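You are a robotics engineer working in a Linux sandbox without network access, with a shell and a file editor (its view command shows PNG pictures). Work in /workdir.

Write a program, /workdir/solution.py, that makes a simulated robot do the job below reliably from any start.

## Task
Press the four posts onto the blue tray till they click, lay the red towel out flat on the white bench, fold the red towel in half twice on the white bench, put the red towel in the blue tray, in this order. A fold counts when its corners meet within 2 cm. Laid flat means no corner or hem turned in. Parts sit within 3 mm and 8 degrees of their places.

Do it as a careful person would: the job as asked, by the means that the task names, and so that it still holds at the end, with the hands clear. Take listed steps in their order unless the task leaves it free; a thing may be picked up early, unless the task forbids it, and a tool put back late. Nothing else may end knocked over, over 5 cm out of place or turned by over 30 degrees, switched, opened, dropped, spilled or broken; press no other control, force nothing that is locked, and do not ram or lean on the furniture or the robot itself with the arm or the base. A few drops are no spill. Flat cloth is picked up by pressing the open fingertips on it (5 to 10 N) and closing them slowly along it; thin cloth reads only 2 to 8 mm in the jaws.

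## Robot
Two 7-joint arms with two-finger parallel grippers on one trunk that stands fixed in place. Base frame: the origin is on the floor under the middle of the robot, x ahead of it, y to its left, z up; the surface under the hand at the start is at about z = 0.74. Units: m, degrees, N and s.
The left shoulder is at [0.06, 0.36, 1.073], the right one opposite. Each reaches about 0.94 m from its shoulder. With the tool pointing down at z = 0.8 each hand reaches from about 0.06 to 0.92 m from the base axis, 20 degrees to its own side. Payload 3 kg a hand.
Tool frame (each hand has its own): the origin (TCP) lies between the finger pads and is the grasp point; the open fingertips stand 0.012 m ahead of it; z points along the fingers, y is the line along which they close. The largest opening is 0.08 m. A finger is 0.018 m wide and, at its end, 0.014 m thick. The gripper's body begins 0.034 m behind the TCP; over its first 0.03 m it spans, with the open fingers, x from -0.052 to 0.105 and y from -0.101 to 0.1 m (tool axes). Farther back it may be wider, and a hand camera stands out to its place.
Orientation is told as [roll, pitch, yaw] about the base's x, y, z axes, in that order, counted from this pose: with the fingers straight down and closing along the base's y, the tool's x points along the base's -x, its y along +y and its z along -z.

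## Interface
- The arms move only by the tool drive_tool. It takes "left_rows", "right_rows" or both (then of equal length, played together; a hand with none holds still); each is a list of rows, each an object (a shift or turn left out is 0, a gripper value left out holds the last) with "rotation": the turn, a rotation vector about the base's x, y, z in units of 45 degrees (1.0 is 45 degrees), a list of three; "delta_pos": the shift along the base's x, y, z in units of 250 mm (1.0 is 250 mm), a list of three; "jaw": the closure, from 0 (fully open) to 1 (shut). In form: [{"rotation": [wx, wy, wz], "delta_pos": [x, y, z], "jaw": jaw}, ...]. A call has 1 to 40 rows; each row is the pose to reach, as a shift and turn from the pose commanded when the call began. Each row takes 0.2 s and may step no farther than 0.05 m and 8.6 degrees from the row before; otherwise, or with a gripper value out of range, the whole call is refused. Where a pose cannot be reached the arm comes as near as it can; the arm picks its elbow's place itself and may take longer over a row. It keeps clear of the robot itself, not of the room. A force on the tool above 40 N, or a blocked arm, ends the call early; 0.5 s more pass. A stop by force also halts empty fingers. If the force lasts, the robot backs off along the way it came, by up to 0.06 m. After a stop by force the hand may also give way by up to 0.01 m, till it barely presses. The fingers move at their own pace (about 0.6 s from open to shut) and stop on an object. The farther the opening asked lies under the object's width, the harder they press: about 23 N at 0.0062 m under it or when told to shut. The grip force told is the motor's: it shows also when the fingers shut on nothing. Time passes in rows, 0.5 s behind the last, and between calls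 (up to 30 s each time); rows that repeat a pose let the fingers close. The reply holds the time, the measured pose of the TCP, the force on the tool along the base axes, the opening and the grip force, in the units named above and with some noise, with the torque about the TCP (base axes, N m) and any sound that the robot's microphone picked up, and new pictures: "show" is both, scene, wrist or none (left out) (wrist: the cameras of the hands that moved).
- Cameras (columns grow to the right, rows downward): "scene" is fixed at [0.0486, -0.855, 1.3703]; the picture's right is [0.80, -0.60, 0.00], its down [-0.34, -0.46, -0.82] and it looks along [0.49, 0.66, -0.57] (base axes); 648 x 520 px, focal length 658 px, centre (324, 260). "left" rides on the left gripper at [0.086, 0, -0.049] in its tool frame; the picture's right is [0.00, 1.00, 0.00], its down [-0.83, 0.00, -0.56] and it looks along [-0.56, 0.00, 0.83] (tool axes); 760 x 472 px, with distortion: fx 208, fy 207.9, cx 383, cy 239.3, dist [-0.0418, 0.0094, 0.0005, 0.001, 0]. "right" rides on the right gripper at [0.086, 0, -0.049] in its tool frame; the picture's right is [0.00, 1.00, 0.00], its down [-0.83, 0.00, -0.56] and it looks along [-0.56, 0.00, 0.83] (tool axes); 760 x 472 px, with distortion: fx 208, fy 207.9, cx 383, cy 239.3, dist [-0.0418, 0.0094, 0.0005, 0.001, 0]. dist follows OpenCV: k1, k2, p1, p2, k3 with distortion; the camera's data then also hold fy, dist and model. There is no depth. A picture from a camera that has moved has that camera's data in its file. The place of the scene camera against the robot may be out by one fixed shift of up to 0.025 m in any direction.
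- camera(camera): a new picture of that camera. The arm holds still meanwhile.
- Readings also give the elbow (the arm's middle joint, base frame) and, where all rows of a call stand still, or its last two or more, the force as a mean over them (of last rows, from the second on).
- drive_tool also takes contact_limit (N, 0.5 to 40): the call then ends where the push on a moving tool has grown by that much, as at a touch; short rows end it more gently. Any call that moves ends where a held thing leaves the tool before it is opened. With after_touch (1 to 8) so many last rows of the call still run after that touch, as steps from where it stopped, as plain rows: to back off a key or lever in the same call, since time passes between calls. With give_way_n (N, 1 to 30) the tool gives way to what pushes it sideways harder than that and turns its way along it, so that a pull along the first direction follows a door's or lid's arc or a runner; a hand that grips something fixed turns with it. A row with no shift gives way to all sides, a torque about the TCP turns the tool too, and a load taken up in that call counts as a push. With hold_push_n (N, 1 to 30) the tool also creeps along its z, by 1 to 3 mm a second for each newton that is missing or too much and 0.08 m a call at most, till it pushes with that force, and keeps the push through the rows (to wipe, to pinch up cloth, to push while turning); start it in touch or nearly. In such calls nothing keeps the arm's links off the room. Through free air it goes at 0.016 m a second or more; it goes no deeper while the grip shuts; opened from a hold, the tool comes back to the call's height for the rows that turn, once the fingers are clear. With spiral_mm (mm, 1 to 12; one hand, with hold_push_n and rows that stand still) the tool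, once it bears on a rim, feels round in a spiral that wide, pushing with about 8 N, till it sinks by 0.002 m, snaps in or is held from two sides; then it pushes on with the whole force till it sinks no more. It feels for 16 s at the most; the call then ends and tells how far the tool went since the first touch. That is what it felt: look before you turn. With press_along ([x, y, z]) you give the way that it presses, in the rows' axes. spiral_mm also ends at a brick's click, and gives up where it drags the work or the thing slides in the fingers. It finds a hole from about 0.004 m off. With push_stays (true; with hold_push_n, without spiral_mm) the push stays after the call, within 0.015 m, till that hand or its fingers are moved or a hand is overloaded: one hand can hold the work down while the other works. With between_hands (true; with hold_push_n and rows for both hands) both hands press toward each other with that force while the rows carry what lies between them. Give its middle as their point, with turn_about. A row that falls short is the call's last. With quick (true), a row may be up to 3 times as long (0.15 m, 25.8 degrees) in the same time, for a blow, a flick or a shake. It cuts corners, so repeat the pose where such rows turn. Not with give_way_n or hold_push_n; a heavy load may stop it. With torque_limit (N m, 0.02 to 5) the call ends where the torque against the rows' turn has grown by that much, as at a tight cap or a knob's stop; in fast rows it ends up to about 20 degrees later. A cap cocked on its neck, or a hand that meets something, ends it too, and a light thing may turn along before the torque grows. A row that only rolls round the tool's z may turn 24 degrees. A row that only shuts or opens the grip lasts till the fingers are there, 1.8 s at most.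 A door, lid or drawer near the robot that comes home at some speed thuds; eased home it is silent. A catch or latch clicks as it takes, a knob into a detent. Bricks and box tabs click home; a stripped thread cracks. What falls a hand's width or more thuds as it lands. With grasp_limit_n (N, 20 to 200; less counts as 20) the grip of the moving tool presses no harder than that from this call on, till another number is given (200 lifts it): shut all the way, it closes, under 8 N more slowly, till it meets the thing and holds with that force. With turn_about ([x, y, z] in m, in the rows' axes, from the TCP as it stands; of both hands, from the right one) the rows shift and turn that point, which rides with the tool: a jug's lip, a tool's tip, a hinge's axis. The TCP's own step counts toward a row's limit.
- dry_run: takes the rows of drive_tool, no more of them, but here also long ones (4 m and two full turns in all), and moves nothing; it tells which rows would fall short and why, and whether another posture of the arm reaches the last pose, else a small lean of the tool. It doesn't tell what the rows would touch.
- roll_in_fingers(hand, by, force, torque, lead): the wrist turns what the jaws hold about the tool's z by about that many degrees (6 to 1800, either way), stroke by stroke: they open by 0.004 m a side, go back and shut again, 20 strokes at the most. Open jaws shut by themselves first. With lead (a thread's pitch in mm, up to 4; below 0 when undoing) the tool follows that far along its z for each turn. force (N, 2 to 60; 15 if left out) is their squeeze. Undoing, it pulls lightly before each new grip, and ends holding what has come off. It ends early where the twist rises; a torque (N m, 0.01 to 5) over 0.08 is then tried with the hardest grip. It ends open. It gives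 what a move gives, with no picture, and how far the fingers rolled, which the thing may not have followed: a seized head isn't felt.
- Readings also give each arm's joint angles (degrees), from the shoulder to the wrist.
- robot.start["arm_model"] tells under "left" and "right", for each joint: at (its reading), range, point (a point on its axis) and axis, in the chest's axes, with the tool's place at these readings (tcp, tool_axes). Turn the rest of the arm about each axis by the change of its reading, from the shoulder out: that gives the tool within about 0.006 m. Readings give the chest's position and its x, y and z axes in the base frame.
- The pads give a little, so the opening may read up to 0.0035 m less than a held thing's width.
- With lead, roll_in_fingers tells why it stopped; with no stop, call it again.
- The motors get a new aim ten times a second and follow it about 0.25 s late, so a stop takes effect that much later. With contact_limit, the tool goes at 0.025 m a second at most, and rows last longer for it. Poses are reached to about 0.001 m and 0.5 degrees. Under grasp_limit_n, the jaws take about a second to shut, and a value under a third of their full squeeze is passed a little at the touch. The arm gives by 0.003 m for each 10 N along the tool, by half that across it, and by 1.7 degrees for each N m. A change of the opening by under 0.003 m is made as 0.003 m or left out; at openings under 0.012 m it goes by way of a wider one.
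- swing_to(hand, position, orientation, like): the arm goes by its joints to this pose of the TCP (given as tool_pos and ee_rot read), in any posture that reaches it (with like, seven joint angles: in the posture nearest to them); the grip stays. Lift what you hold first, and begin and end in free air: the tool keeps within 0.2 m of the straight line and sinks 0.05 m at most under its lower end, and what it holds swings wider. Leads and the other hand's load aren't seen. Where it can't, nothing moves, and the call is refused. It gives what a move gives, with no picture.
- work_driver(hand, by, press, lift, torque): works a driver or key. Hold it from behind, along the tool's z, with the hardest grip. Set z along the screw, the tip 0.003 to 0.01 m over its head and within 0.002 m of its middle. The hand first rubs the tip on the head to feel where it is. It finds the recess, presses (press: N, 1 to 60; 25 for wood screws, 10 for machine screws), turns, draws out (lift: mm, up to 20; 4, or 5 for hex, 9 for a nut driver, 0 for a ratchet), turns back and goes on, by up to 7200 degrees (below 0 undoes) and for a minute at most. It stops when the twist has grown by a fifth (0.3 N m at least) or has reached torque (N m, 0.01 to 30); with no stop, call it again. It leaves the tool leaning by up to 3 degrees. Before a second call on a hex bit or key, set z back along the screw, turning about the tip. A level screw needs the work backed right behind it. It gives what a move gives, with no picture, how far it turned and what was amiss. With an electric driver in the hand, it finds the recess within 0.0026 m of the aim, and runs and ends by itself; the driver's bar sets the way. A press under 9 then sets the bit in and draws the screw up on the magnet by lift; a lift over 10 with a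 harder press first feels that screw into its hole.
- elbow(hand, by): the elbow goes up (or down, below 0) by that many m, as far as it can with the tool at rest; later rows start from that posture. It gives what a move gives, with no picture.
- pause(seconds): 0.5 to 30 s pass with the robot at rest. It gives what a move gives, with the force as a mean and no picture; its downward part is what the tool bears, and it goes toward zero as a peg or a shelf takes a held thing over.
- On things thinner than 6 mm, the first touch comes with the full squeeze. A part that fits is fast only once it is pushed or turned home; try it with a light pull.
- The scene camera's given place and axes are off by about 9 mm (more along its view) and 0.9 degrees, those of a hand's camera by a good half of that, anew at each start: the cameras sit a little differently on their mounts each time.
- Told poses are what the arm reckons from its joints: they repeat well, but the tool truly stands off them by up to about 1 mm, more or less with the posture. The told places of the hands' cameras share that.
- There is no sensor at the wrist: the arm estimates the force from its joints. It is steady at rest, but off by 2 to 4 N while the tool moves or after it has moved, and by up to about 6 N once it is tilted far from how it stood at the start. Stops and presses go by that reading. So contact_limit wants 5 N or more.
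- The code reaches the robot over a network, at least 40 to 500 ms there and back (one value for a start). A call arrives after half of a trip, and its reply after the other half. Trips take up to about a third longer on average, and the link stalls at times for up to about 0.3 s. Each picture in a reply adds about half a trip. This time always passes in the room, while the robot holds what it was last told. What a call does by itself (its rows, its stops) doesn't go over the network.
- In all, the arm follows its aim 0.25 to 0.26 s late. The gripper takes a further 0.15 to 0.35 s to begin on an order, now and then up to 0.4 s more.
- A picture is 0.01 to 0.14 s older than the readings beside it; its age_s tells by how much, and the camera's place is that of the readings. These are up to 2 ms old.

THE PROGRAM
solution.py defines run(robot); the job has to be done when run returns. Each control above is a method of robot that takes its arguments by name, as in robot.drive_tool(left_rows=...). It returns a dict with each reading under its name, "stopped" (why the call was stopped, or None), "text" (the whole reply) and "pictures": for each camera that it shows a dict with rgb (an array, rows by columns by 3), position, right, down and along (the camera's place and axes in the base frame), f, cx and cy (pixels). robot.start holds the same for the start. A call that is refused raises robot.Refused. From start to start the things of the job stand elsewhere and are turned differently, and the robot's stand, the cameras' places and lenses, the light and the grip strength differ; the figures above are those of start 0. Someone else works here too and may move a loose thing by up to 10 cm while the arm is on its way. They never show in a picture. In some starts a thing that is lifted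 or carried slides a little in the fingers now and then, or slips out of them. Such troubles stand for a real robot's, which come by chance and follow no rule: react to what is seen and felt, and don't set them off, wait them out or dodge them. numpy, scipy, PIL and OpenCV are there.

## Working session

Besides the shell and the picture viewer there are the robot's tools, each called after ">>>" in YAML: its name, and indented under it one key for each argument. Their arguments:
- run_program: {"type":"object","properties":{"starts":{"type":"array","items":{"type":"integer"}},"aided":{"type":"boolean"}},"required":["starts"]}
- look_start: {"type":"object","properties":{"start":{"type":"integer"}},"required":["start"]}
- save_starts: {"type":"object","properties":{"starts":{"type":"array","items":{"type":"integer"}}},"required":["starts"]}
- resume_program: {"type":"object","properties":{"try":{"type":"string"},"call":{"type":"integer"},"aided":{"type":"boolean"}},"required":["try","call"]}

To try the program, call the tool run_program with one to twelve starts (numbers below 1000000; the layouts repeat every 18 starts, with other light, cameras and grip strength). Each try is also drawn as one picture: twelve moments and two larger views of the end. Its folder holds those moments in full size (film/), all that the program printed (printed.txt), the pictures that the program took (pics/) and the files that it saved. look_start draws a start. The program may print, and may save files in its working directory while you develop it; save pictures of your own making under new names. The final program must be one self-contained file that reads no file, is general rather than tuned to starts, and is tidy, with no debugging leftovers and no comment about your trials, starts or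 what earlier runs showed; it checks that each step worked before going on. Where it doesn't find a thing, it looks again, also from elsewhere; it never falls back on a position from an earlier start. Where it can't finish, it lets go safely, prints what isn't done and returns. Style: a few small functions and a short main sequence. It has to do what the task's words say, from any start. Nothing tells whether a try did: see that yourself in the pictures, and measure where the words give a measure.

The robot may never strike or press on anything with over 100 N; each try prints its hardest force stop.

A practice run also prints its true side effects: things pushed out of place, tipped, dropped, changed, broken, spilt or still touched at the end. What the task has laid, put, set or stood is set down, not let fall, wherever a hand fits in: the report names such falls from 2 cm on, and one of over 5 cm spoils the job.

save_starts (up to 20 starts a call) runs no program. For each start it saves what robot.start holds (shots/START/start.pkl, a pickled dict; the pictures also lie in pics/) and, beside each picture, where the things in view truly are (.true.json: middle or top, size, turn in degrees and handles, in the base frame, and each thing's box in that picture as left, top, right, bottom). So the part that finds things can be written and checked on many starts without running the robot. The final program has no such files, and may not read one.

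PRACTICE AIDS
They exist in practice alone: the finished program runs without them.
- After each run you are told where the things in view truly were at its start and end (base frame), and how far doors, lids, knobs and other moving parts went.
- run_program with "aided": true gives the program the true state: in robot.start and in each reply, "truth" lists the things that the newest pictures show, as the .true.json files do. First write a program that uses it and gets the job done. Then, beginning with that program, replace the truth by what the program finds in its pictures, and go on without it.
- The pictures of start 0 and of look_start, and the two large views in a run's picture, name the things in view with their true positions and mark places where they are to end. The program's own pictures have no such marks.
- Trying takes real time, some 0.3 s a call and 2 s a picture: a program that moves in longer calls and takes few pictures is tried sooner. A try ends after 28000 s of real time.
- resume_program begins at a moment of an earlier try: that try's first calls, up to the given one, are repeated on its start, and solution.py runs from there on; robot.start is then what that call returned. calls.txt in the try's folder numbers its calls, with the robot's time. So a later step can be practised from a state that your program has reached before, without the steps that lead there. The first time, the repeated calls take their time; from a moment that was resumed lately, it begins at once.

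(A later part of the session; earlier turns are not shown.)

>>> run_program:
  starts: [108,109,110,111,112,114,116,119,120,122,124,125]

```text
start 108: the program ran to its end; ended at 1362 s after 575 calls; force stops 14, the hardest at 40 N; side effects: none; picture: runs/088_start108/film.png
truly, at the start (base frame, m): blue tray middle [0.511, -0.422, 0.755], turned -81.0 degrees; yellow post middle [0.456, -0.069, 0.75], turned -92.0 degrees; yellow post middle [0.501, -0.177, 0.75], turned 47.0 degrees; yellow post middle [0.424, -0.187, 0.75], turned 113.0 degrees; yellow post middle [0.339, -0.104, 0.75], turned 32.0 degrees; red towel middle [0.508, 0.035, 0.758], its own corners [[0.378, -0.022, 0.741], [0.45, 0.011, 0.741], [0.53, -0.005, 0.776], [0.538, 0.159, 0.741]], 22% lying open; white bench top [0.593, 0.02, 0.74], turned 90.0 degrees; towel tray top [0.511, -0.422, 0.745], turned -81.0 degrees; leaflet middle [0.819, -0.322, 0.873], turned -88.0 degrees
truly, at the end (base frame, m): blue tray middle [0.514, -0.417, 0.755], turned -81.0 degrees; yellow post middle [0.648, -0.28, 0.784], turned 111.0 degrees; yellow post middle [0.685, -0.505, 0.784], turned 131.0 degrees; yellow post middle [0.344, -0.33, 0.784], turned 87.0 degrees; yellow post middle [0.381, -0.555, 0.784], turned 59.0 degrees; red towel middle [0.445, 0.112, 0.757], its own corners [[0.454, 0.066, 0.742], [0.502, 0.287, 0.741], [0.528, -0.001, 0.775], [0.325, 0.041, 0.741]], 28% lying open; white bench top [0.593, 0.02, 0.74], turned 90.0 degrees; towel tray top [0.514, -0.417, 0.745], turned -81.0 degrees; red flush cap middle [0.395, -0.77, 0.748], turned -90.0 degrees; blue jet middle [0.465, -0.78, 0.749], turned -90.0 degrees; blue jet middle [0.525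, -0.78, 0.749], turned -90.0 degrees
Not done: the towel could not be laid flat

start 109: the program ran to its end; ended at 1259 s after 519 calls; force stops 2, the hardest at 40 N; side effects: none; picture: runs/088_start109/film.png
truly, at the start (base frame, m): blue tray middle [0.63, -0.227, 0.755], turned 88.0 degrees; yellow post middle [0.491, 0.0, 0.75], turned -133.0 degrees; yellow post middle [0.749, 0.073, 0.75], turned 139.0 degrees; yellow post middle [0.622, 0.064, 0.75], turned -41.0 degrees; yellow post middle [0.4, -0.058, 0.75], turned 81.0 degrees; red towel middle [0.621, 0.287, 0.761], its own corners [[0.538, 0.173, 0.741], [0.605, 0.211, 0.742], [0.756, 0.262, 0.741], [0.588, 0.446, 0.741]], 24% lying open; white bench top [0.693, 0.17, 0.74], turned 90.0 degrees; towel tray top [0.63, -0.227, 0.745], turned 88.0 degrees; leaflet middle [0.914, -0.182, 0.873], turned -89.0 degrees
truly, at the end (base frame, m): blue tray middle [0.631, -0.226, 0.755], turned 89.0 degrees; yellow post middle [0.782, -0.344, 0.784], turned -141.0 degrees; yellow post middle [0.474, -0.336, 0.784], turned -18.0 degrees; yellow post middle [0.48, -0.108, 0.784], turned 118.0 degrees; yellow post middle [0.788, -0.116, 0.784], turned 139.0 degrees; red towel middle [0.612, 0.264, 0.742], its own corners [[0.474, 0.544, 0.747], [0.813, 0.472, 0.764], [0.751, -0.014, 0.741], [0.45, 0.059, 0.741]], 95% lying open; white bench top [0.693, 0.17, 0.74], turned 90.0 degrees; towel tray top [0.631, -0.226, 0.745], turned 89.0 degrees
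Not done: the towel could not be laid flat

start 110: the program ran to its end; ended at 1570 s after 740 calls; force stops 3, the hardest at 40 N; side effects: none; picture: runs/088_start110/film.png
truly, at the start (base frame, m): blue tray middle [0.485, 0.024, 0.755], turned 91.0 degrees; yellow post middle [0.635, 0.401, 0.75], turned -165.0 degrees; yellow post middle [0.315, 0.223, 0.75], turned 173.0 degrees; yellow post middle [0.574, 0.249, 0.75], turned 171.0 degrees; yellow post middle [0.493, 0.204, 0.75], turned -68.0 degrees; red towel middle [0.571, 0.514, 0.759], its own corners [[0.45, 0.432, 0.741], [0.533, 0.49, 0.743], [0.587, 0.521, 0.778], [0.54, 0.683, 0.743]], 25% lying open; white bench top [0.593, 0.47, 0.74], turned 90.0 degrees; towel tray top [0.485, 0.024, 0.745], turned 91.0 degrees; leaflet middle [0.804, 0.18, 0.873], turned -97.0 degrees; blue jet middle [0.525, -0.33, 0.749], turned -90.0 degrees; blue jet middle [0.465, -0.33, 0.749], turned -90.0 degrees; red flush cap middle [0.395, -0.32, 0.748], turned -90.0 degrees
truly, at the end (base frame, m): blue tray middle [0.491, 0.023, 0.755], turned 91.0 degrees; yellow post middle [0.34, -0.095, 0.784], turned 21.0 degrees; yellow post middle [0.334, 0.133, 0.784], turned -112.0 degrees; yellow post middle [0.648, -0.087, 0.784], turned -80.0 degrees; yellow post middle [0.642, 0.141, 0.784], turned 170.0 degrees; red towel middle [0.425, 0.526, 0.744], its own corners [[0.289, 0.241, 0.755], [0.595, 0.369, 0.754], [0.387, 0.824, 0.758], [0.602, 0.632, 0.741]], 58% lying open; white bench top [0.593, 0.47, 0.74], turned 90.0 degrees; towel tray top [0.491, 0.023, 0.745], turned 91.0 degrees; red flush cap middle [0.395, -0.32, 0.748], turned -90.0 degrees; blue jet middle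 [0.465, -0.33, 0.749], turned -90.0 degrees; blue jet middle [0.525, -0.33, 0.749], turned -90.0 degrees
Not done: the towel could not be laid flat
Not done: the left hand could not be moved aside

start 111: the program ran to its end; ended at 1378 s after 582 calls; force stops 1, the hardest at 40 N; side effects: none; picture: runs/088_start111/film.png
truly, at the start (base frame, m): blue tray middle [0.475, -0.282, 0.755], turned 102.0 degrees; yellow post middle [0.449, -0.039, 0.75], turned 166.0 degrees; yellow post middle [0.527, -0.072, 0.75], turned -77.0 degrees; yellow post middle [0.613, -0.063, 0.75], turned -57.0 degrees; yellow post middle [0.508, 0.057, 0.75], turned 66.0 degrees; red towel middle [0.588, 0.222, 0.758], its own corners [[0.455, 0.183, 0.741], [0.529, 0.211, 0.742], [0.582, 0.196, 0.796], [0.636, 0.387, 0.741]], 24% lying open; white bench top [0.593, 0.17, 0.74], turned 90.0 degrees; towel tray top [0.475, -0.282, 0.745], turned 102.0 degrees; leaflet middle [0.783, -0.176, 0.873], turned -89.0 degrees
truly, at the end (base frame, m): blue tray middle [0.476, -0.279, 0.755], turned 102.0 degrees; yellow post middle [0.604, -0.137, 0.784], turned 99.0 degrees; yellow post middle [0.65, -0.36, 0.784], turned 130.0 degrees; yellow post middle [0.303, -0.199, 0.784], turned -44.0 degrees; yellow post middle [0.349, -0.422, 0.784], turned 49.0 degrees; red towel middle [0.476, -0.279, 0.749], its own corners [[0.337, -0.215, 0.75], [0.334, -0.228, 0.749], [0.338, -0.244, 0.757], [0.339, -0.22, 0.749]], 26% lying open; white bench top [0.593, 0.17, 0.74], turned 90.0 degrees; towel tray top [0.476, -0.279, 0.745], turned 102.0 degrees; red flush cap middle [0.395, -0.62, 0.748], turned -90.0 degrees; blue jet middle [0.465, -0.63,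 0.749], turned -90.0 degrees; blue jet middle [0.525, -0.63, 0.749], turned -90.0 degrees; leaflet middle [0.786, -0.18, 0.873], turned -90.0 degrees
The corners of a fold may not quite meet, and there is little time to make it again.

start 112: the program ran to its end; ended at 918 s after 416 calls; force stops 3, the hardest at 40 N; side effects: none; picture: runs/088_start112/film.png
truly, at the start (base frame, m): blue tray middle [0.602, -0.193, 0.755], turned 177.0 degrees; yellow post middle [0.418, -0.226, 0.75], turned -15.0 degrees; yellow post middle [0.594, 0.144, 0.75], turned 41.0 degrees; yellow post middle [0.37, -0.047, 0.75], turned -108.0 degrees; yellow post middle [0.403, -0.162, 0.75], turned -67.0 degrees; red towel middle [0.597, 0.276, 0.759], its own corners [[0.472, 0.2, 0.741], [0.563, 0.257, 0.741], [0.611, 0.254, 0.785], [0.595, 0.44, 0.741]], 24% lying open; white bench top [0.643, 0.22, 0.74], turned 90.0 degrees; towel tray top [0.602, -0.193, 0.745], turned 177.0 degrees; leaflet middle [0.873, -0.108, 0.873], turned -91.0 degrees
truly, at the end (base frame, m): blue tray middle [0.605, -0.191, 0.755], turned 177.0 degrees; yellow post middle [0.726, -0.042, 0.784], turned 129.0 degrees; yellow post middle [0.484, -0.339, 0.784], turned 88.0 degrees; yellow post middle [0.498, -0.032, 0.784], turned 90.0 degrees; yellow post middle [0.712, -0.35, 0.784], turned 121.0 degrees; red towel middle [0.609, -0.187, 0.749], its own corners [[0.687, -0.074, 0.755], [0.699, -0.061, 0.746], [0.701, -0.065, 0.753], [0.698, -0.072, 0.766]], 26% lying open; white bench top [0.643, 0.22, 0.74], turned 90.0 degrees; towel tray top [0.605, -0.191, 0.745], turned 177.0 degrees; red flush cap middle [0.445, -0.57, 0.748], turned -90.0 degrees

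start 114: the program ran to its end; ended at 1464 s after 587 calls; force stops 5, the hardest at 40 N; side effects: none; picture: runs/088_start114/film.png
truly, at the start (base frame, m): blue tray middle [0.546, -0.252, 0.755], turned 153.0 degrees; yellow post middle [0.686, 0.164, 0.75], turned -24.0 degrees; yellow post middle [0.634, 0.05, 0.75], turned -37.0 degrees; yellow post middle [0.404, 0.163, 0.75], turned -96.0 degrees; yellow post middle [0.508, 0.098, 0.75], turned 49.0 degrees; red towel middle [0.549, 0.25, 0.762], its own corners [[0.43, 0.191, 0.758], [0.498, 0.239, 0.743], [0.566, 0.245, 0.806], [0.544, 0.366, 0.741]], 20% lying open; white bench top [0.643, 0.22, 0.74], turned 90.0 degrees; towel tray top [0.546, -0.252, 0.745], turned 153.0 degrees; leaflet middle [0.862, -0.126, 0.873], turned -93.0 degrees
truly, at the end (base frame, m): blue tray middle [0.546, -0.25, 0.755], turned 153.0 degrees; yellow post middle [0.374, -0.336, 0.784], turned 83.0 degrees; yellow post middle [0.513, -0.062, 0.784], turned 139.0 degrees; yellow post middle [0.717, -0.164, 0.784], turned -131.0 degrees; yellow post middle [0.578, -0.439, 0.784], turned 145.0 degrees; red towel middle [0.549, -0.249, 0.749], its own corners [[0.681, -0.181, 0.746], [0.685, -0.177, 0.746], [0.68, -0.174, 0.763], [0.656, -0.182, 0.748]], 26% lying open; white bench top [0.643, 0.22, 0.74], turned 90.0 degrees; towel tray top [0.546, -0.25, 0.745], turned 153.0 degrees; red flush cap middle [0.445, -0.57, 0.748], turned -90.0 degrees; blue jet middle [0.515, -0.58, 0.749], turned -90.0 degrees; blue jet middle [0.575, -0.58, 0.749], turned -90.0 degrees
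A corner of the towel may be turned in, and there is little time to mend that.
The corners of a fold may not quite meet, and there is little time to make it again.

start 116: the program ran to its end; ended at 627 s after 273 calls; force stops 2, the hardest at 40 N; side effects: none; picture: runs/088_start116/film.png
truly, at the start (base frame, m): blue tray middle [0.63, -0.268, 0.755], turned -87.0 degrees; yellow post middle [0.567, -0.056, 0.75], turned -40.0 degrees; yellow post middle [0.452, 0.025, 0.75], turned 173.0 degrees; yellow post middle [0.64, -0.088, 0.75], turned -175.0 degrees; yellow post middle [0.62, 0.029, 0.75], turned 61.0 degrees; red towel middle [0.635, 0.197, 0.762], its own corners [[0.561, 0.083, 0.741], [0.584, 0.184, 0.741], [0.635, 0.203, 0.806], [0.564, 0.303, 0.741]], 20% lying open; white bench top [0.693, 0.17, 0.74], turned 90.0 degrees; towel tray top [0.63, -0.268, 0.745], turned -87.0 degrees; leaflet middle [0.919, -0.168, 0.873], turned -91.0 degrees
truly, at the end (base frame, m): blue tray middle [0.631, -0.266, 0.755], turned -87.0 degrees; yellow post middle [0.483, -0.388, 0.784], turned 52.0 degrees; yellow post middle [0.779, -0.144, 0.784], turned -129.0 degrees; yellow post middle [0.791, -0.372, 0.784], turned 152.0 degrees; yellow post middle [0.471, -0.161, 0.784], turned 110.0 degrees; red towel middle [0.63, -0.266, 0.749], its own corners [[0.499, -0.191, 0.753], [0.497, -0.192, 0.755], [0.496, -0.2, 0.756], [0.499, -0.194, 0.75]], 25% lying open; white bench top [0.693, 0.17, 0.74], turned 90.0 degrees; towel tray top [0.631, -0.266, 0.745], turned -87.0 degrees; red flush cap middle [0.495, -0.62, 0.748], turned -90.0 degrees

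start 119: the program ran to its end; ended at 1333 s after 515 calls; force stops 4, the hardest at 40 N; side effects: none; picture: runs/088_start119/film.png
truly, at the start (base frame, m): blue tray middle [0.684, -0.304, 0.755], turned -178.0 degrees; yellow post middle [0.562, -0.041, 0.75], turned 43.0 degrees; yellow post middle [0.7, -0.023, 0.75], turned 26.0 degrees; yellow post middle [0.745, 0.115, 0.75], turned 156.0 degrees; yellow post middle [0.492, -0.173, 0.75], turned -40.0 degrees; red towel middle [0.721, 0.25, 0.76], its own corners [[0.612, 0.171, 0.741], [0.696, 0.238, 0.741], [0.738, 0.243, 0.783], [0.706, 0.369, 0.742]], 22% lying open; white bench top [0.743, 0.17, 0.74], turned 90.0 degrees; towel tray top [0.684, -0.304, 0.745], turned -178.0 degrees
truly, at the end (base frame, m): blue tray middle [0.685, -0.304, 0.755], turned -178.0 degrees; yellow post middle [0.804, -0.454, 0.784], turned 100.0 degrees; yellow post middle [0.576, -0.461, 0.784], turned 58.0 degrees; yellow post middle [0.567, -0.153, 0.784], turned -79.0 degrees; yellow post middle [0.795, -0.146, 0.784], turned 139.0 degrees; red towel middle [0.645, 0.191, 0.75], its own corners [[0.64, 0.407, 0.752], [0.657, 0.186, 0.741], [0.654, 0.146, 0.751], [0.615, 0.371, 0.741]], 31% lying open; white bench top [0.743, 0.17, 0.74], turned 90.0 degrees; towel tray top [0.685, -0.304, 0.745], turned -178.0 degrees; red flush cap middle [0.545, -0.62, 0.748], turned -90.0 degrees
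Not done: the towel could not be laid flat

start 120: the program ran to its end; ended at 1281 s after 508 calls; force stops 6, the hardest at 40 N; side effects: none; picture: runs/088_start120/film.png
truly, at the start (base frame, m): blue tray middle [0.601, -0.223, 0.755], turned 99.0 degrees; yellow post middle [0.628, 0.1, 0.75], turned -159.0 degrees; yellow post middle [0.579, 0.047, 0.75], turned -14.0 degrees; yellow post middle [0.712, 0.062, 0.75], turned -7.0 degrees; yellow post middle [0.546, -0.011, 0.75], turned 1.0 degrees; red towel middle [0.591, 0.232, 0.76], its own corners [[0.498, 0.133, 0.741], [0.557, 0.194, 0.742], [0.589, 0.224, 0.79], [0.543, 0.315, 0.741]], 20% lying open; white bench top [0.693, 0.17, 0.74], turned 90.0 degrees; towel tray top [0.601, -0.223, 0.745], turned 99.0 degrees; leaflet middle [0.898, -0.166, 0.873], turned -89.0 degrees
truly, at the end (base frame, m): blue tray middle [0.602, -0.221, 0.755], turned 99.0 degrees; yellow post middle [0.433, -0.132, 0.784], turned 89.0 degrees; yellow post middle [0.772, -0.31, 0.784], turned 141.0 degrees; yellow post middle [0.468, -0.357, 0.784], turned 77.0 degrees; yellow post middle [0.737, -0.084, 0.784], turned 139.0 degrees; red towel middle [0.556, 0.268, 0.742], its own corners [[0.373, 0.019, 0.75], [0.706, 0.032, 0.753], [0.723, 0.53, 0.746], [0.388, 0.509, 0.741]], 94% lying open; white bench top [0.693, 0.17, 0.74], turned 90.0 degrees; towel tray top [0.602, -0.221, 0.745], turned 99.0 degrees
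Not done: the towel could not be laid flat

start 122: the program ran to its end; ended at 1260 s after 443 calls; force stops 2, the hardest at 40 N; side effects: none; picture: runs/088_start122/film.png
truly, at the start (base frame, m): blue tray middle [0.639, -0.307, 0.755], turned -2.0 degrees; yellow post middle [0.732, -0.09, 0.75], turned 133.0 degrees; yellow post middle [0.466, -0.156, 0.75], turned -123.0 degrees; yellow post middle [0.731, 0.003, 0.75], turned 119.0 degrees; yellow post middle [0.612, 0.017, 0.75], turned 11.0 degrees; red towel middle [0.686, 0.2, 0.761], its own corners [[0.57, 0.097, 0.741], [0.658, 0.143, 0.741], [0.711, 0.193, 0.792], [0.666, 0.348, 0.741]], 23% lying open; white bench top [0.743, 0.12, 0.74], turned 90.0 degrees; towel tray top [0.639, -0.307, 0.745], turned -2.0 degrees
truly, at the end (base frame, m): blue tray middle [0.63, -0.301, 0.755], turned 1.0 degrees; yellow post middle [0.515, -0.149, 0.784], turned -23.0 degrees; yellow post middle [0.743, -0.146, 0.784], turned 143.0 degrees; yellow post middle [0.518, -0.457, 0.784], turned -61.0 degrees; yellow post middle [0.746, -0.454, 0.784], turned 121.0 degrees; red towel middle [0.541, 0.269, 0.749], its own corners [[0.536, -0.03, 0.741], [0.472, 0.306, 0.753], [0.59, 0.523, 0.749], [0.627, 0.419, 0.748]], 30% lying open; white bench top [0.743, 0.12, 0.74], turned 90.0 degrees; towel tray top [0.63, -0.301, 0.745], turned 1.0 degrees
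Not done: the towel could not be laid flat

start 124: the program ran to its end; ended at 1226 s after 498 calls; force stops 6, the hardest at 40 N; side effects: none; picture: runs/088_start124/film.png
truly, at the start (base frame, m): blue tray middle [0.584, -0.361, 0.755], turned -158.0 degrees; yellow post middle [0.446, 0.048, 0.75], turned -21.0 degrees; yellow post middle [0.573, 0.014, 0.75], turned 138.0 degrees; yellow post middle [0.748, 0.079, 0.75], turned -58.0 degrees; yellow post middle [0.709, -0.011, 0.75], turned -11.0 degrees; red towel middle [0.678, 0.247, 0.762], its own corners [[0.573, 0.178, 0.741], [0.622, 0.208, 0.742], [0.689, 0.227, 0.804], [0.685, 0.401, 0.741]], 23% lying open; white bench top [0.693, 0.17, 0.74], turned 90.0 degrees; towel tray top [0.584, -0.361, 0.745], turned -158.0 degrees
truly, at the end (base frame, m): blue tray middle [0.585, -0.36, 0.755], turned -158.0 degrees; yellow post middle [0.632, -0.174, 0.784], turned 98.0 degrees; yellow post middle [0.749, -0.459, 0.784], turned -139.0 degrees; yellow post middle [0.421, -0.261, 0.784], turned 78.0 degrees; yellow post middle [0.538, -0.546, 0.784], turned 32.0 degrees; red towel middle [0.423, -0.239, 0.764], its own corners [[0.459, 0.027, 0.767], [0.363, -0.071, 0.747], [0.429, -0.414, 0.78], [0.429, -0.296, 0.757]], 26% lying open; white bench top [0.693, 0.17, 0.74], turned 90.0 degrees; towel tray top [0.585, -0.36, 0.745], turned -158.0 degrees; red flush cap middle [0.495, -0.62, 0.748], turned -90.0 degrees; blue jet middle [0.565, -0.63, 0.749], turned -90.0 degrees; red flush cap middle [0.495, -0.685, 0.748], turned -90.0 degrees; blue jet middle [0.625, -0.63, 0.749], turned -90.0 degrees; blue jet middle [0.565, -0.685, 0.749], turned -90.0 degrees
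Not done: the towel could not be laid flat

start 125: the program ran to its end; ended at 1176 s after 448 calls; force stops 10, the hardest at 40 N; side effects: none; picture: runs/088_start125/film.png
truly, at the start (base frame, m): blue tray middle [0.525, -0.329, 0.755], turned -99.0 degrees; yellow post middle [0.552, -0.054, 0.75], turned 24.0 degrees; yellow post middle [0.387, 0.091, 0.75], turned -174.0 degrees; yellow post middle [0.415, -0.041, 0.75], turned -151.0 degrees; yellow post middle [0.512, -0.117, 0.75], turned 5.0 degrees; red towel middle [0.622, 0.195, 0.76], its own corners [[0.515, 0.097, 0.741], [0.583, 0.152, 0.741], [0.638, 0.227, 0.779], [0.589, 0.356, 0.741]], 24% lying open; white bench top [0.643, 0.12, 0.74], turned 90.0 degrees; towel tray top [0.525, -0.329, 0.745], turned -99.0 degrees; leaflet middle [0.877, -0.241, 0.873], turned -89.0 degrees
truly, at the end (base frame, m): blue tray middle [0.527, -0.328, 0.755], turned -99.0 degrees; yellow post middle [0.393, -0.191, 0.784], turned 38.0 degrees; yellow post middle [0.661, -0.465, 0.784], turned -100.0 degrees; yellow post middle [0.357, -0.417, 0.784], turned 78.0 degrees; yellow post middle [0.697, -0.239, 0.784], turned 102.0 degrees; red towel middle [0.596, 0.285, 0.744], its own corners [[0.691, -0.018, 0.741], [0.431, 0.171, 0.741], [0.676, 0.591, 0.757], [0.424, 0.404, 0.741]], 56% lying open; white bench top [0.643, 0.12, 0.74], turned 90.0 degrees; towel tray top [0.527, -0.328, 0.745], turned -99.0 degrees; red flush cap middle [0.445, -0.67, 0.748], turned -90.0 degrees; blue jet middle [0.515, -0.68, 0.749], turned -90.0 degrees
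Not done: the towel could not be laid flat
```

```bash
cd /workdir && cat src/60*.py | head -330; ls src; ls runs/088_start109 runs/088_start109/pics | head -30
```

```text
# ---------------------------------------------------------------- the towel

HALF, QUARTER = TOWEL[::-1] * [.5, 1], TOWEL / 2
SQUARE = np.array(list(itertools.product(np.linspace(-.5, .5, 7), repeat=2)))
# The square's points that the hands may take next: of the open towel, and of one that is drawn out from a corner.
FLANKS, SPINE = [(0, 42), (42, 0), (6, 48), (48, 6)], [(3, 45), (45, 3)]


def look_down(cell, spot, distance):
    """A picture from over a spot, by the hand on its side or else by the other; or None."""
    for arm in (cell.right, cell.left) if spot[1] < cell.tray[1] + .15 else (cell.left, cell.right):
        arm.other.park()
        view = arm.look_at(spot, distance, tilts=(25, 15, 0, -15))
        if view:
            return view
    return None


def look_at_towel(cell, spot, distance=.4):
    """The towel's whole outline: seen from over a spot, else from over the part in sight or from elsewhere."""
    others = [(cell.front + .27, cell.tray[1] + y) for y in (.45, .1, .7)]
    for look in range(8):
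        view = look_down(cell, spot, distance)
        towel = Outline(cell, view) if view else None
        if towel and towel.area > .01 and (look > 4 or not towel.cut.any() and np.linalg.norm(towel.middle - spot) < .15):
            towel_truth(cell, 'seen')  # DEV
            return towel
        if towel and towel.area > .003:
            unseen = towel.rim[towel.cut].mean(0) if towel.cut.any() else towel.middle
            spot, distance = .85 * towel.middle + .15 * unseen, min(distance + .05, .5)
        elif others:
            spot = others.pop(0)
    raise Unfinished('the towel was not found')


def strain(arm, spots, height=0):
    reach = np.hypot(np.linalg.norm(spots - arm.shoulder, axis=-1), max(height - .1, 0))
    return np.maximum((reach - .7) / .08, (.44 - reach) / .07).clip(0) ** 2


def placing(cell, facing, size, runs=(0,)):
    """Places for the middle of a towel with a size (depth, width) that faces a way, and what each costs in room and reach.
    It is to be free to run so far ahead."""
    middles = level_grid(cell.front + np.arange(.1, .45, .015), cell.tray[1] + np.arange(.2, .8, .015))[..., :2].reshape(-1, 2)
    rim = middles[:, None] + (SQUARE * size) @ spin(facing).T
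    swept = [np.minimum(cell.beside_tray(spots) - .01, cell.before_leaflet(spots, BENCH + .05) - .02)
             for spots in (rim + run * heading(facing) for run in runs)]
    room = np.min([cell.beside_tray(rim) - .1, cell.before_leaflet(rim, BENCH) - .055, *swept,
                   3 * (rim[..., 0] - cell.front - .035), .5 * (cell.end - .2 - rim[..., 1])], axis=(0, 2))
    reach = [strain(cell.left, rim[:, a]) + strain(cell.right, rim[:, b]) for a, b in (FLANKS if size is TOWEL else SPINE)]
    return middles, (np.minimum(room, 0) / .025) ** 2 + np.min(reach, 0)


def handiest_end(hold, facing, size, steps):
    """The cost of the best place at which a hold can lay the towel, facing a way, and the station there."""
    backs, heights = np.transpose(steps)
    middles, costs = placing(hold.cell, facing, size, (size[0] - .014 - backs.max(), (heights / 2 - backs).max()))
    ends, turn = middles + (size[0] / 2 - .014) * heading(facing), facing - hold.start[3]
    for arm, spot in hold.spots.items():
        hands = ends + spin(turn) @ (spot - hold.start[:2])
        costs += np.max([strain(arm, hands - back * heading(facing), height) for back, height in steps], 0) + strain(arm, spot)
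    end = ends[costs.argmin()]
    return costs.min() + (turn / 120) ** 2 + np.linalg.norm(end - hold.start[:2]), np.array([*end, 0, facing])


def best_hold(options, tries=8):
    """Of options (cost, end, steps, hold), the hold that the arms can carry through at the least cost; or None."""
    best, least = None, np.inf
    for cost, end, steps, hold in sorted(options, key=lambda option: option[0])[:tries]:
        hold = copy.copy(hold)
        if cost + 1.5 < least and hold.plan(course(hold.start, end, steps)) and cost + hold.cost < least:
            best, least = hold, cost + hold.cost
            hold.middle = end[:2] - (steps[0][1] - .05) / 2 * heading(end[3])
    return best


def both_hands(cell, places):
    """The ways to share two places (corner, pinch) between the hands: the bearing from the right hand to the left, and who takes which."""
    for right, left in (places, places[::-1]):
        across = 90 + wrap(bearing(left[0].tip - right[0].tip) - 90)
        if abs(across - 90) < 125:
            yield across, {cell.right: right, cell.left: left}


def spreading(cell, towel, places, depth, flip):
    """Options for taking two places, one in each hand, and laying the towel down; if asked, on its other face."""
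    options, steps = [], trailing(depth)
    for across, shared in both_hands(cell, places):
        side = 90 if ((places[0][0].tip - towel.middle) @ heading(across + 90) > 0) != flip else -90
        hold = Hold(cell, shared, across + side)
        for final in (45, 60, 70, 80, 90, 100, 110):
            cost, end = handiest_end(hold, final + side, TOWEL, steps)
            options.append((cost + ((final - 95) / 20) ** 2 + ((across - 90) / 120) ** 2, end, steps, hold))
    return options


def hold_by_pair(cell, towel, tried):
    """A hold on two corners that seem to end a long hem or, failing that, on two that lie opposite; or None.
    A layer that lies over the hem can fall open only if the towel is flipped."""
    ranked = []
    for pair in itertools.combinations(towel.corners, 2):
        poorer, better = sorted(pair, key=lambda corner: corner.merit)
        line = better.tip - poorer.tip
        span, merit, along = np.linalg.norm(line), poorer.merit + better.merit, towel.runs_along(poorer.tip, better.tip)
        repeats = sum(all(np.linalg.norm(spots - corner.tip, axis=1).min() < .05 for corner in pair) for spots in tried)
        square = any(20 < abs(wrap(corner.outward - bearing(way))) < 70 for corner, way in ((better, line), (poorer, -line)))
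        if square and .43 < span < .54 and max(along, .25) + better.merit / 2 > .65:
            ranked.append((.5 * merit + 3 * along - 15 * abs(span - TOWEL[1]) - 1.5 * repeats, pair, along < .5 or repeats > 1))
        elif span > .5:
            ranked.append((.5 * merit + 5 * (span - .6) - .3 * repeats, pair, False))
    log('PAIRS', [(round(float(m), 2), np.round([c.tip for c in p], 2).tolist(), bool(f)) for m, p, f in ranked])  # DEV
    return first(best_hold(spreading(cell, towel, [(corner, ANY_PINCH) for corner in pair], TOWEL[0] - .014, flip))
                 for score, pair, flip in sorted(ranked, key=lambda item: -item[0])[:4] if score > -.4)


def hold_by_one(cell, towel, tried):
    """A hold on the likeliest of the towel's own corners, or on any spot of its rim; or None."""
    spots = towel.rim[::len(towel.rim) // 8]
    corners = towel.corners + [Corner(spot, bearing(spot - towel.middle), 0, -1) for spot in spots]
    steps, size = trailing(.56), np.array([.58, .2])

    def promise(corner):
        repeats = sum(np.linalg.norm(spots - corner.tip, axis=1).min() < .04 for spots in tried)
        return corner.merit + np.linalg.norm(corner.tip - towel.middle) - .5 * repeats

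    for corner in sorted(corners, key=promise, reverse=True):
        holds = [Hold(cell, {arm: (corner, ANY_PINCH)}, corner.outward) for arm in (cell.left, cell.right)]
        hold = best_hold([(*handiest_end(hold, corner.outward + wrap(facing - corner.outward), size, steps), steps, hold)
                          for hold in holds for facing in (-105, -90, -75, 75, 90, 105)], 5)
        if hold:
            return hold
    return None


def lay_alone(hold, arm):
    """One hand has lost the towel: the other trails it along the bench. Tells where it lies then."""
    cell, yaw = hold.cell, arm.pose[3]
    arm.other.set_jaws([MAX_OPENING / 2])
    arm.other.park()
    spots = [np.array([cell.front + .22, cell.tray[1] + y]) for y in (.35, .55, .75)]
    ways = np.array([[arm.pose, leaning(arm, a, height, yaw + turn), leaning(arm, b, .03, yaw + turn), leaning(arm, b, .003, yaw + turn)]
                     for a, b in itertools.permutations(spots, 2) for height in (.5, .35) for turn in (0, -45, 45)])
    costs = arm.rate(ways, np.tile(arm.read('joint angles'), (len(ways), 1)), .02)
    costs -= 6 * np.linalg.norm((ways[:, 2] - ways[:, 1])[:, :3], axis=1)
    log('ALONE', arm.name, costs.min(), ways[costs.argmin()])  # DEV
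    if np.isinf(costs.min()):
        hold.grips = {arm: hold.grips[arm]}
        hold.lay()
    else:
        arm.move(ways[costs.argmin(), 1:], ease=5)
    hold.let_go([arm], press=False)
    return spots[1]


def lay_out(cell, towel, tried):
    """Hang the towel up and lay it down more open. Hung by one corner it shows the opposite one; hung by these, the others."""
    hold = hold_by_pair(cell, towel, tried) or hold_by_one(cell, towel, tried)
    if hold is None:
        raise Unfinished('the towel lies out of reach')
    if not hold.take():
        tried.append(np.array([*hold.spots.values()]))
        return towel.middle
    if hold.hang() and len(hold.grips) == 2:
        hold.stretch()
    holding = [arm for arm in hold.grips if hold.holds(arm)]
    if 0 < len(holding) < len(hold.grips):
        return lay_alone(hold, holding[0])
    if hold.lay():
        tried.append(np.array([arm.pose[:2] for arm in hold.grips]))
    hold.let_go(hold.grips)
    return hold.middle


def long_sides(corners):
    return corners[1:3], [corners[3], corners[0]]


def side_middles(corners):
    return [Corner((a.tip + b.tip) / 2, bearing(b.tip - a.tip) - 90, 0, 1) for a, b in long_sides(corners)]


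def turn_over(cell, towel, corners):
    """Lay the open towel down on its other face, which brings what was tucked under to the top. Tells where it lies then."""
    options = [(cost + 40 * (pair[0].blunt + pair[1].blunt), *rest) for pair in long_sides(corners)
               for cost, *rest in spreading(cell, towel, scoops(pair), TOWEL[0] - FLAP, True)]
    hold = best_hold(options, 14)
    if hold is None or not hold.take():
        return None
    hold.hang()
    hold.lay()
    hold.unroll(taut=True)
    return hold.middle


def lay_again(cell, towel, corners, tried, flip=True):
    """Lay the open towel down anew: on its other face if that is asked and can be done. Tells where it lies then."""
    spot = turn_over(cell, towel, corners) if flip else None
    return lay_out(cell, towel, tried) if spot is None else spot


def wipe(cell, corner):
    """Stroke a corner outward, from behind whatever of it may lie turned in."""
    start = (-max(.036 + 1.6 * corner.blunt, .06), 0)
    pinch = Pinch(start, start, MAX_OPENING, [(turn, tilt, abs(tilt) / 25) for turn in (-90, 90) for tilt in (0, -15, 15)])
    holds = [Hold(cell, {arm: (corner, pinch)}, corner.outward) for arm in (cell.left, cell.right)]
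    end = holds[0].start + [*(MAX_OPENING / 2 * heading(corner.outward)), .003, 0]
    hold = min((hold for hold in holds if hold.plan([end])), key=lambda hold: hold.cost, default=None)
    if hold and hold.hover():
        arm, = hold.plans
        pose = hold.aim(arm)
        if pose is not None:
            stroke(cell, {arm: pose}, corner.outward)
            lift_off(cell, [arm])
            arm.look()  # DEV


def tug(cell, corner):
    """Drag a corner inward, which rolls out whatever is tucked under it, and draw it back by its very edge."""
    outward = heading(corner.outward)
    run = .1 * slide(cell, corner.tip - .085 * outward, corner.tip - .185 * outward)
    if run:
        rim = look_at_towel(cell, corner.tip - .25 * outward).rim
        ahead, aside = ((rim - corner.tip) @ spin(corner.outward)).T
        edge = np.argmax(ahead - .7 * np.abs(aside))
        goal = corner.tip + (np.clip(ahead[edge] + run, 0, .045) - .016) * outward
        slide(cell, rim[edge] - .02 * outward, np.maximum(goal, [cell.front + .015, -np.inf]))


def from_above(cell, corner):
    """A corner as it looks from straight above; from over the towel's middle, one that curls up seems whole."""
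    view = look_down(cell, corner.tip, .28)
    close = view and Outline(cell, view, corner.tip).corner_at(corner.tip, corner.outward, .11)
    log('CLOSE', corner.tip, corner.blunt, close and close.tip, close and close.blunt)  # DEV
    return close or corner


def faults(corners, slack):
    """The corners that are turned in, or that end a side which is too short."""
    tips = np.array([corner.tip for corner in corners])
    short = np.tile(TOWEL, 2) - np.linalg.norm(np.roll(tips, -1, 0) - tips, axis=1) > 1.5 * slack
    return [corner for k, corner in enumerate(corners) if corner.blunt > slack or short[k] or short[k - 1]]


def spread_towel(cell, spot):
    """Lay the towel out flat. A corner or hem that is turned in is wiped, then tugged, and then the towel is laid anew."""
    tried, mends = [], 0
    while cell.time_used < 1:
        towel = look_at_towel(cell, spot)
        corners = towel.as_rectangle(TOWEL, .055)
        if corners is None:
            spot = lay_out(cell, towel, tried)
            continue
        if towel.rim[:, 0].min() < cell.front + .008:
            goal = box_round(towel.rim)[0] + [cell.front + .03 - min(corner.tip[0] for corner in corners), 0]
            spot = shift_towel(cell, towel, box_round(towel.rim)[3], goal, 0)[0].middle
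            continue
        slack, spot = (.009 if mends < 6 else .0125) * cell.leeway, towel.middle
        faulty = faults(corners, slack) or faults([from_above(cell, corner) for corner in corners], slack + .002)
        log('FAULTS', mends, len(faulty))  # DEV
        if not faulty:
            if faults(corners, .014):
                print('A corner of the towel may be turned in, and there is little time to mend that.')
            return towel
        if mends % 3 < 2:
            for corner in faulty + (side_middles(corners) if len(faulty) == 4 else []):
                (wipe, tug)[mends % 3](cell, corner)
        else:
            spot = lay_again(cell, towel, corners, tried, flip=mends % 2 == 0)
        mends += 1
    raise Unfinished('the towel could not be laid flat')


10_core.py
15_dev.py
20_vision.py
30_posts.py
40_outline.py
50_cloth.py
60_towel.py
70_fold.py
80_tray.py
90_main.py
runs/088_start109:
calls.txt
film
film.png
pics
printed.txt
solution.py

runs/088_start109/pics:
000_left.json
000_left.png
000_right.json
000_right.png
000_scene.json
000_scene.png
003_right.json
003_right.png
007_left.json
007_left.png
009_left.json
009_left.png
012_left.json
012_left.png
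014_left.json
014_left.png
018_right.json
018_right.png
020_right.json
020_right.png
023_right.json
```

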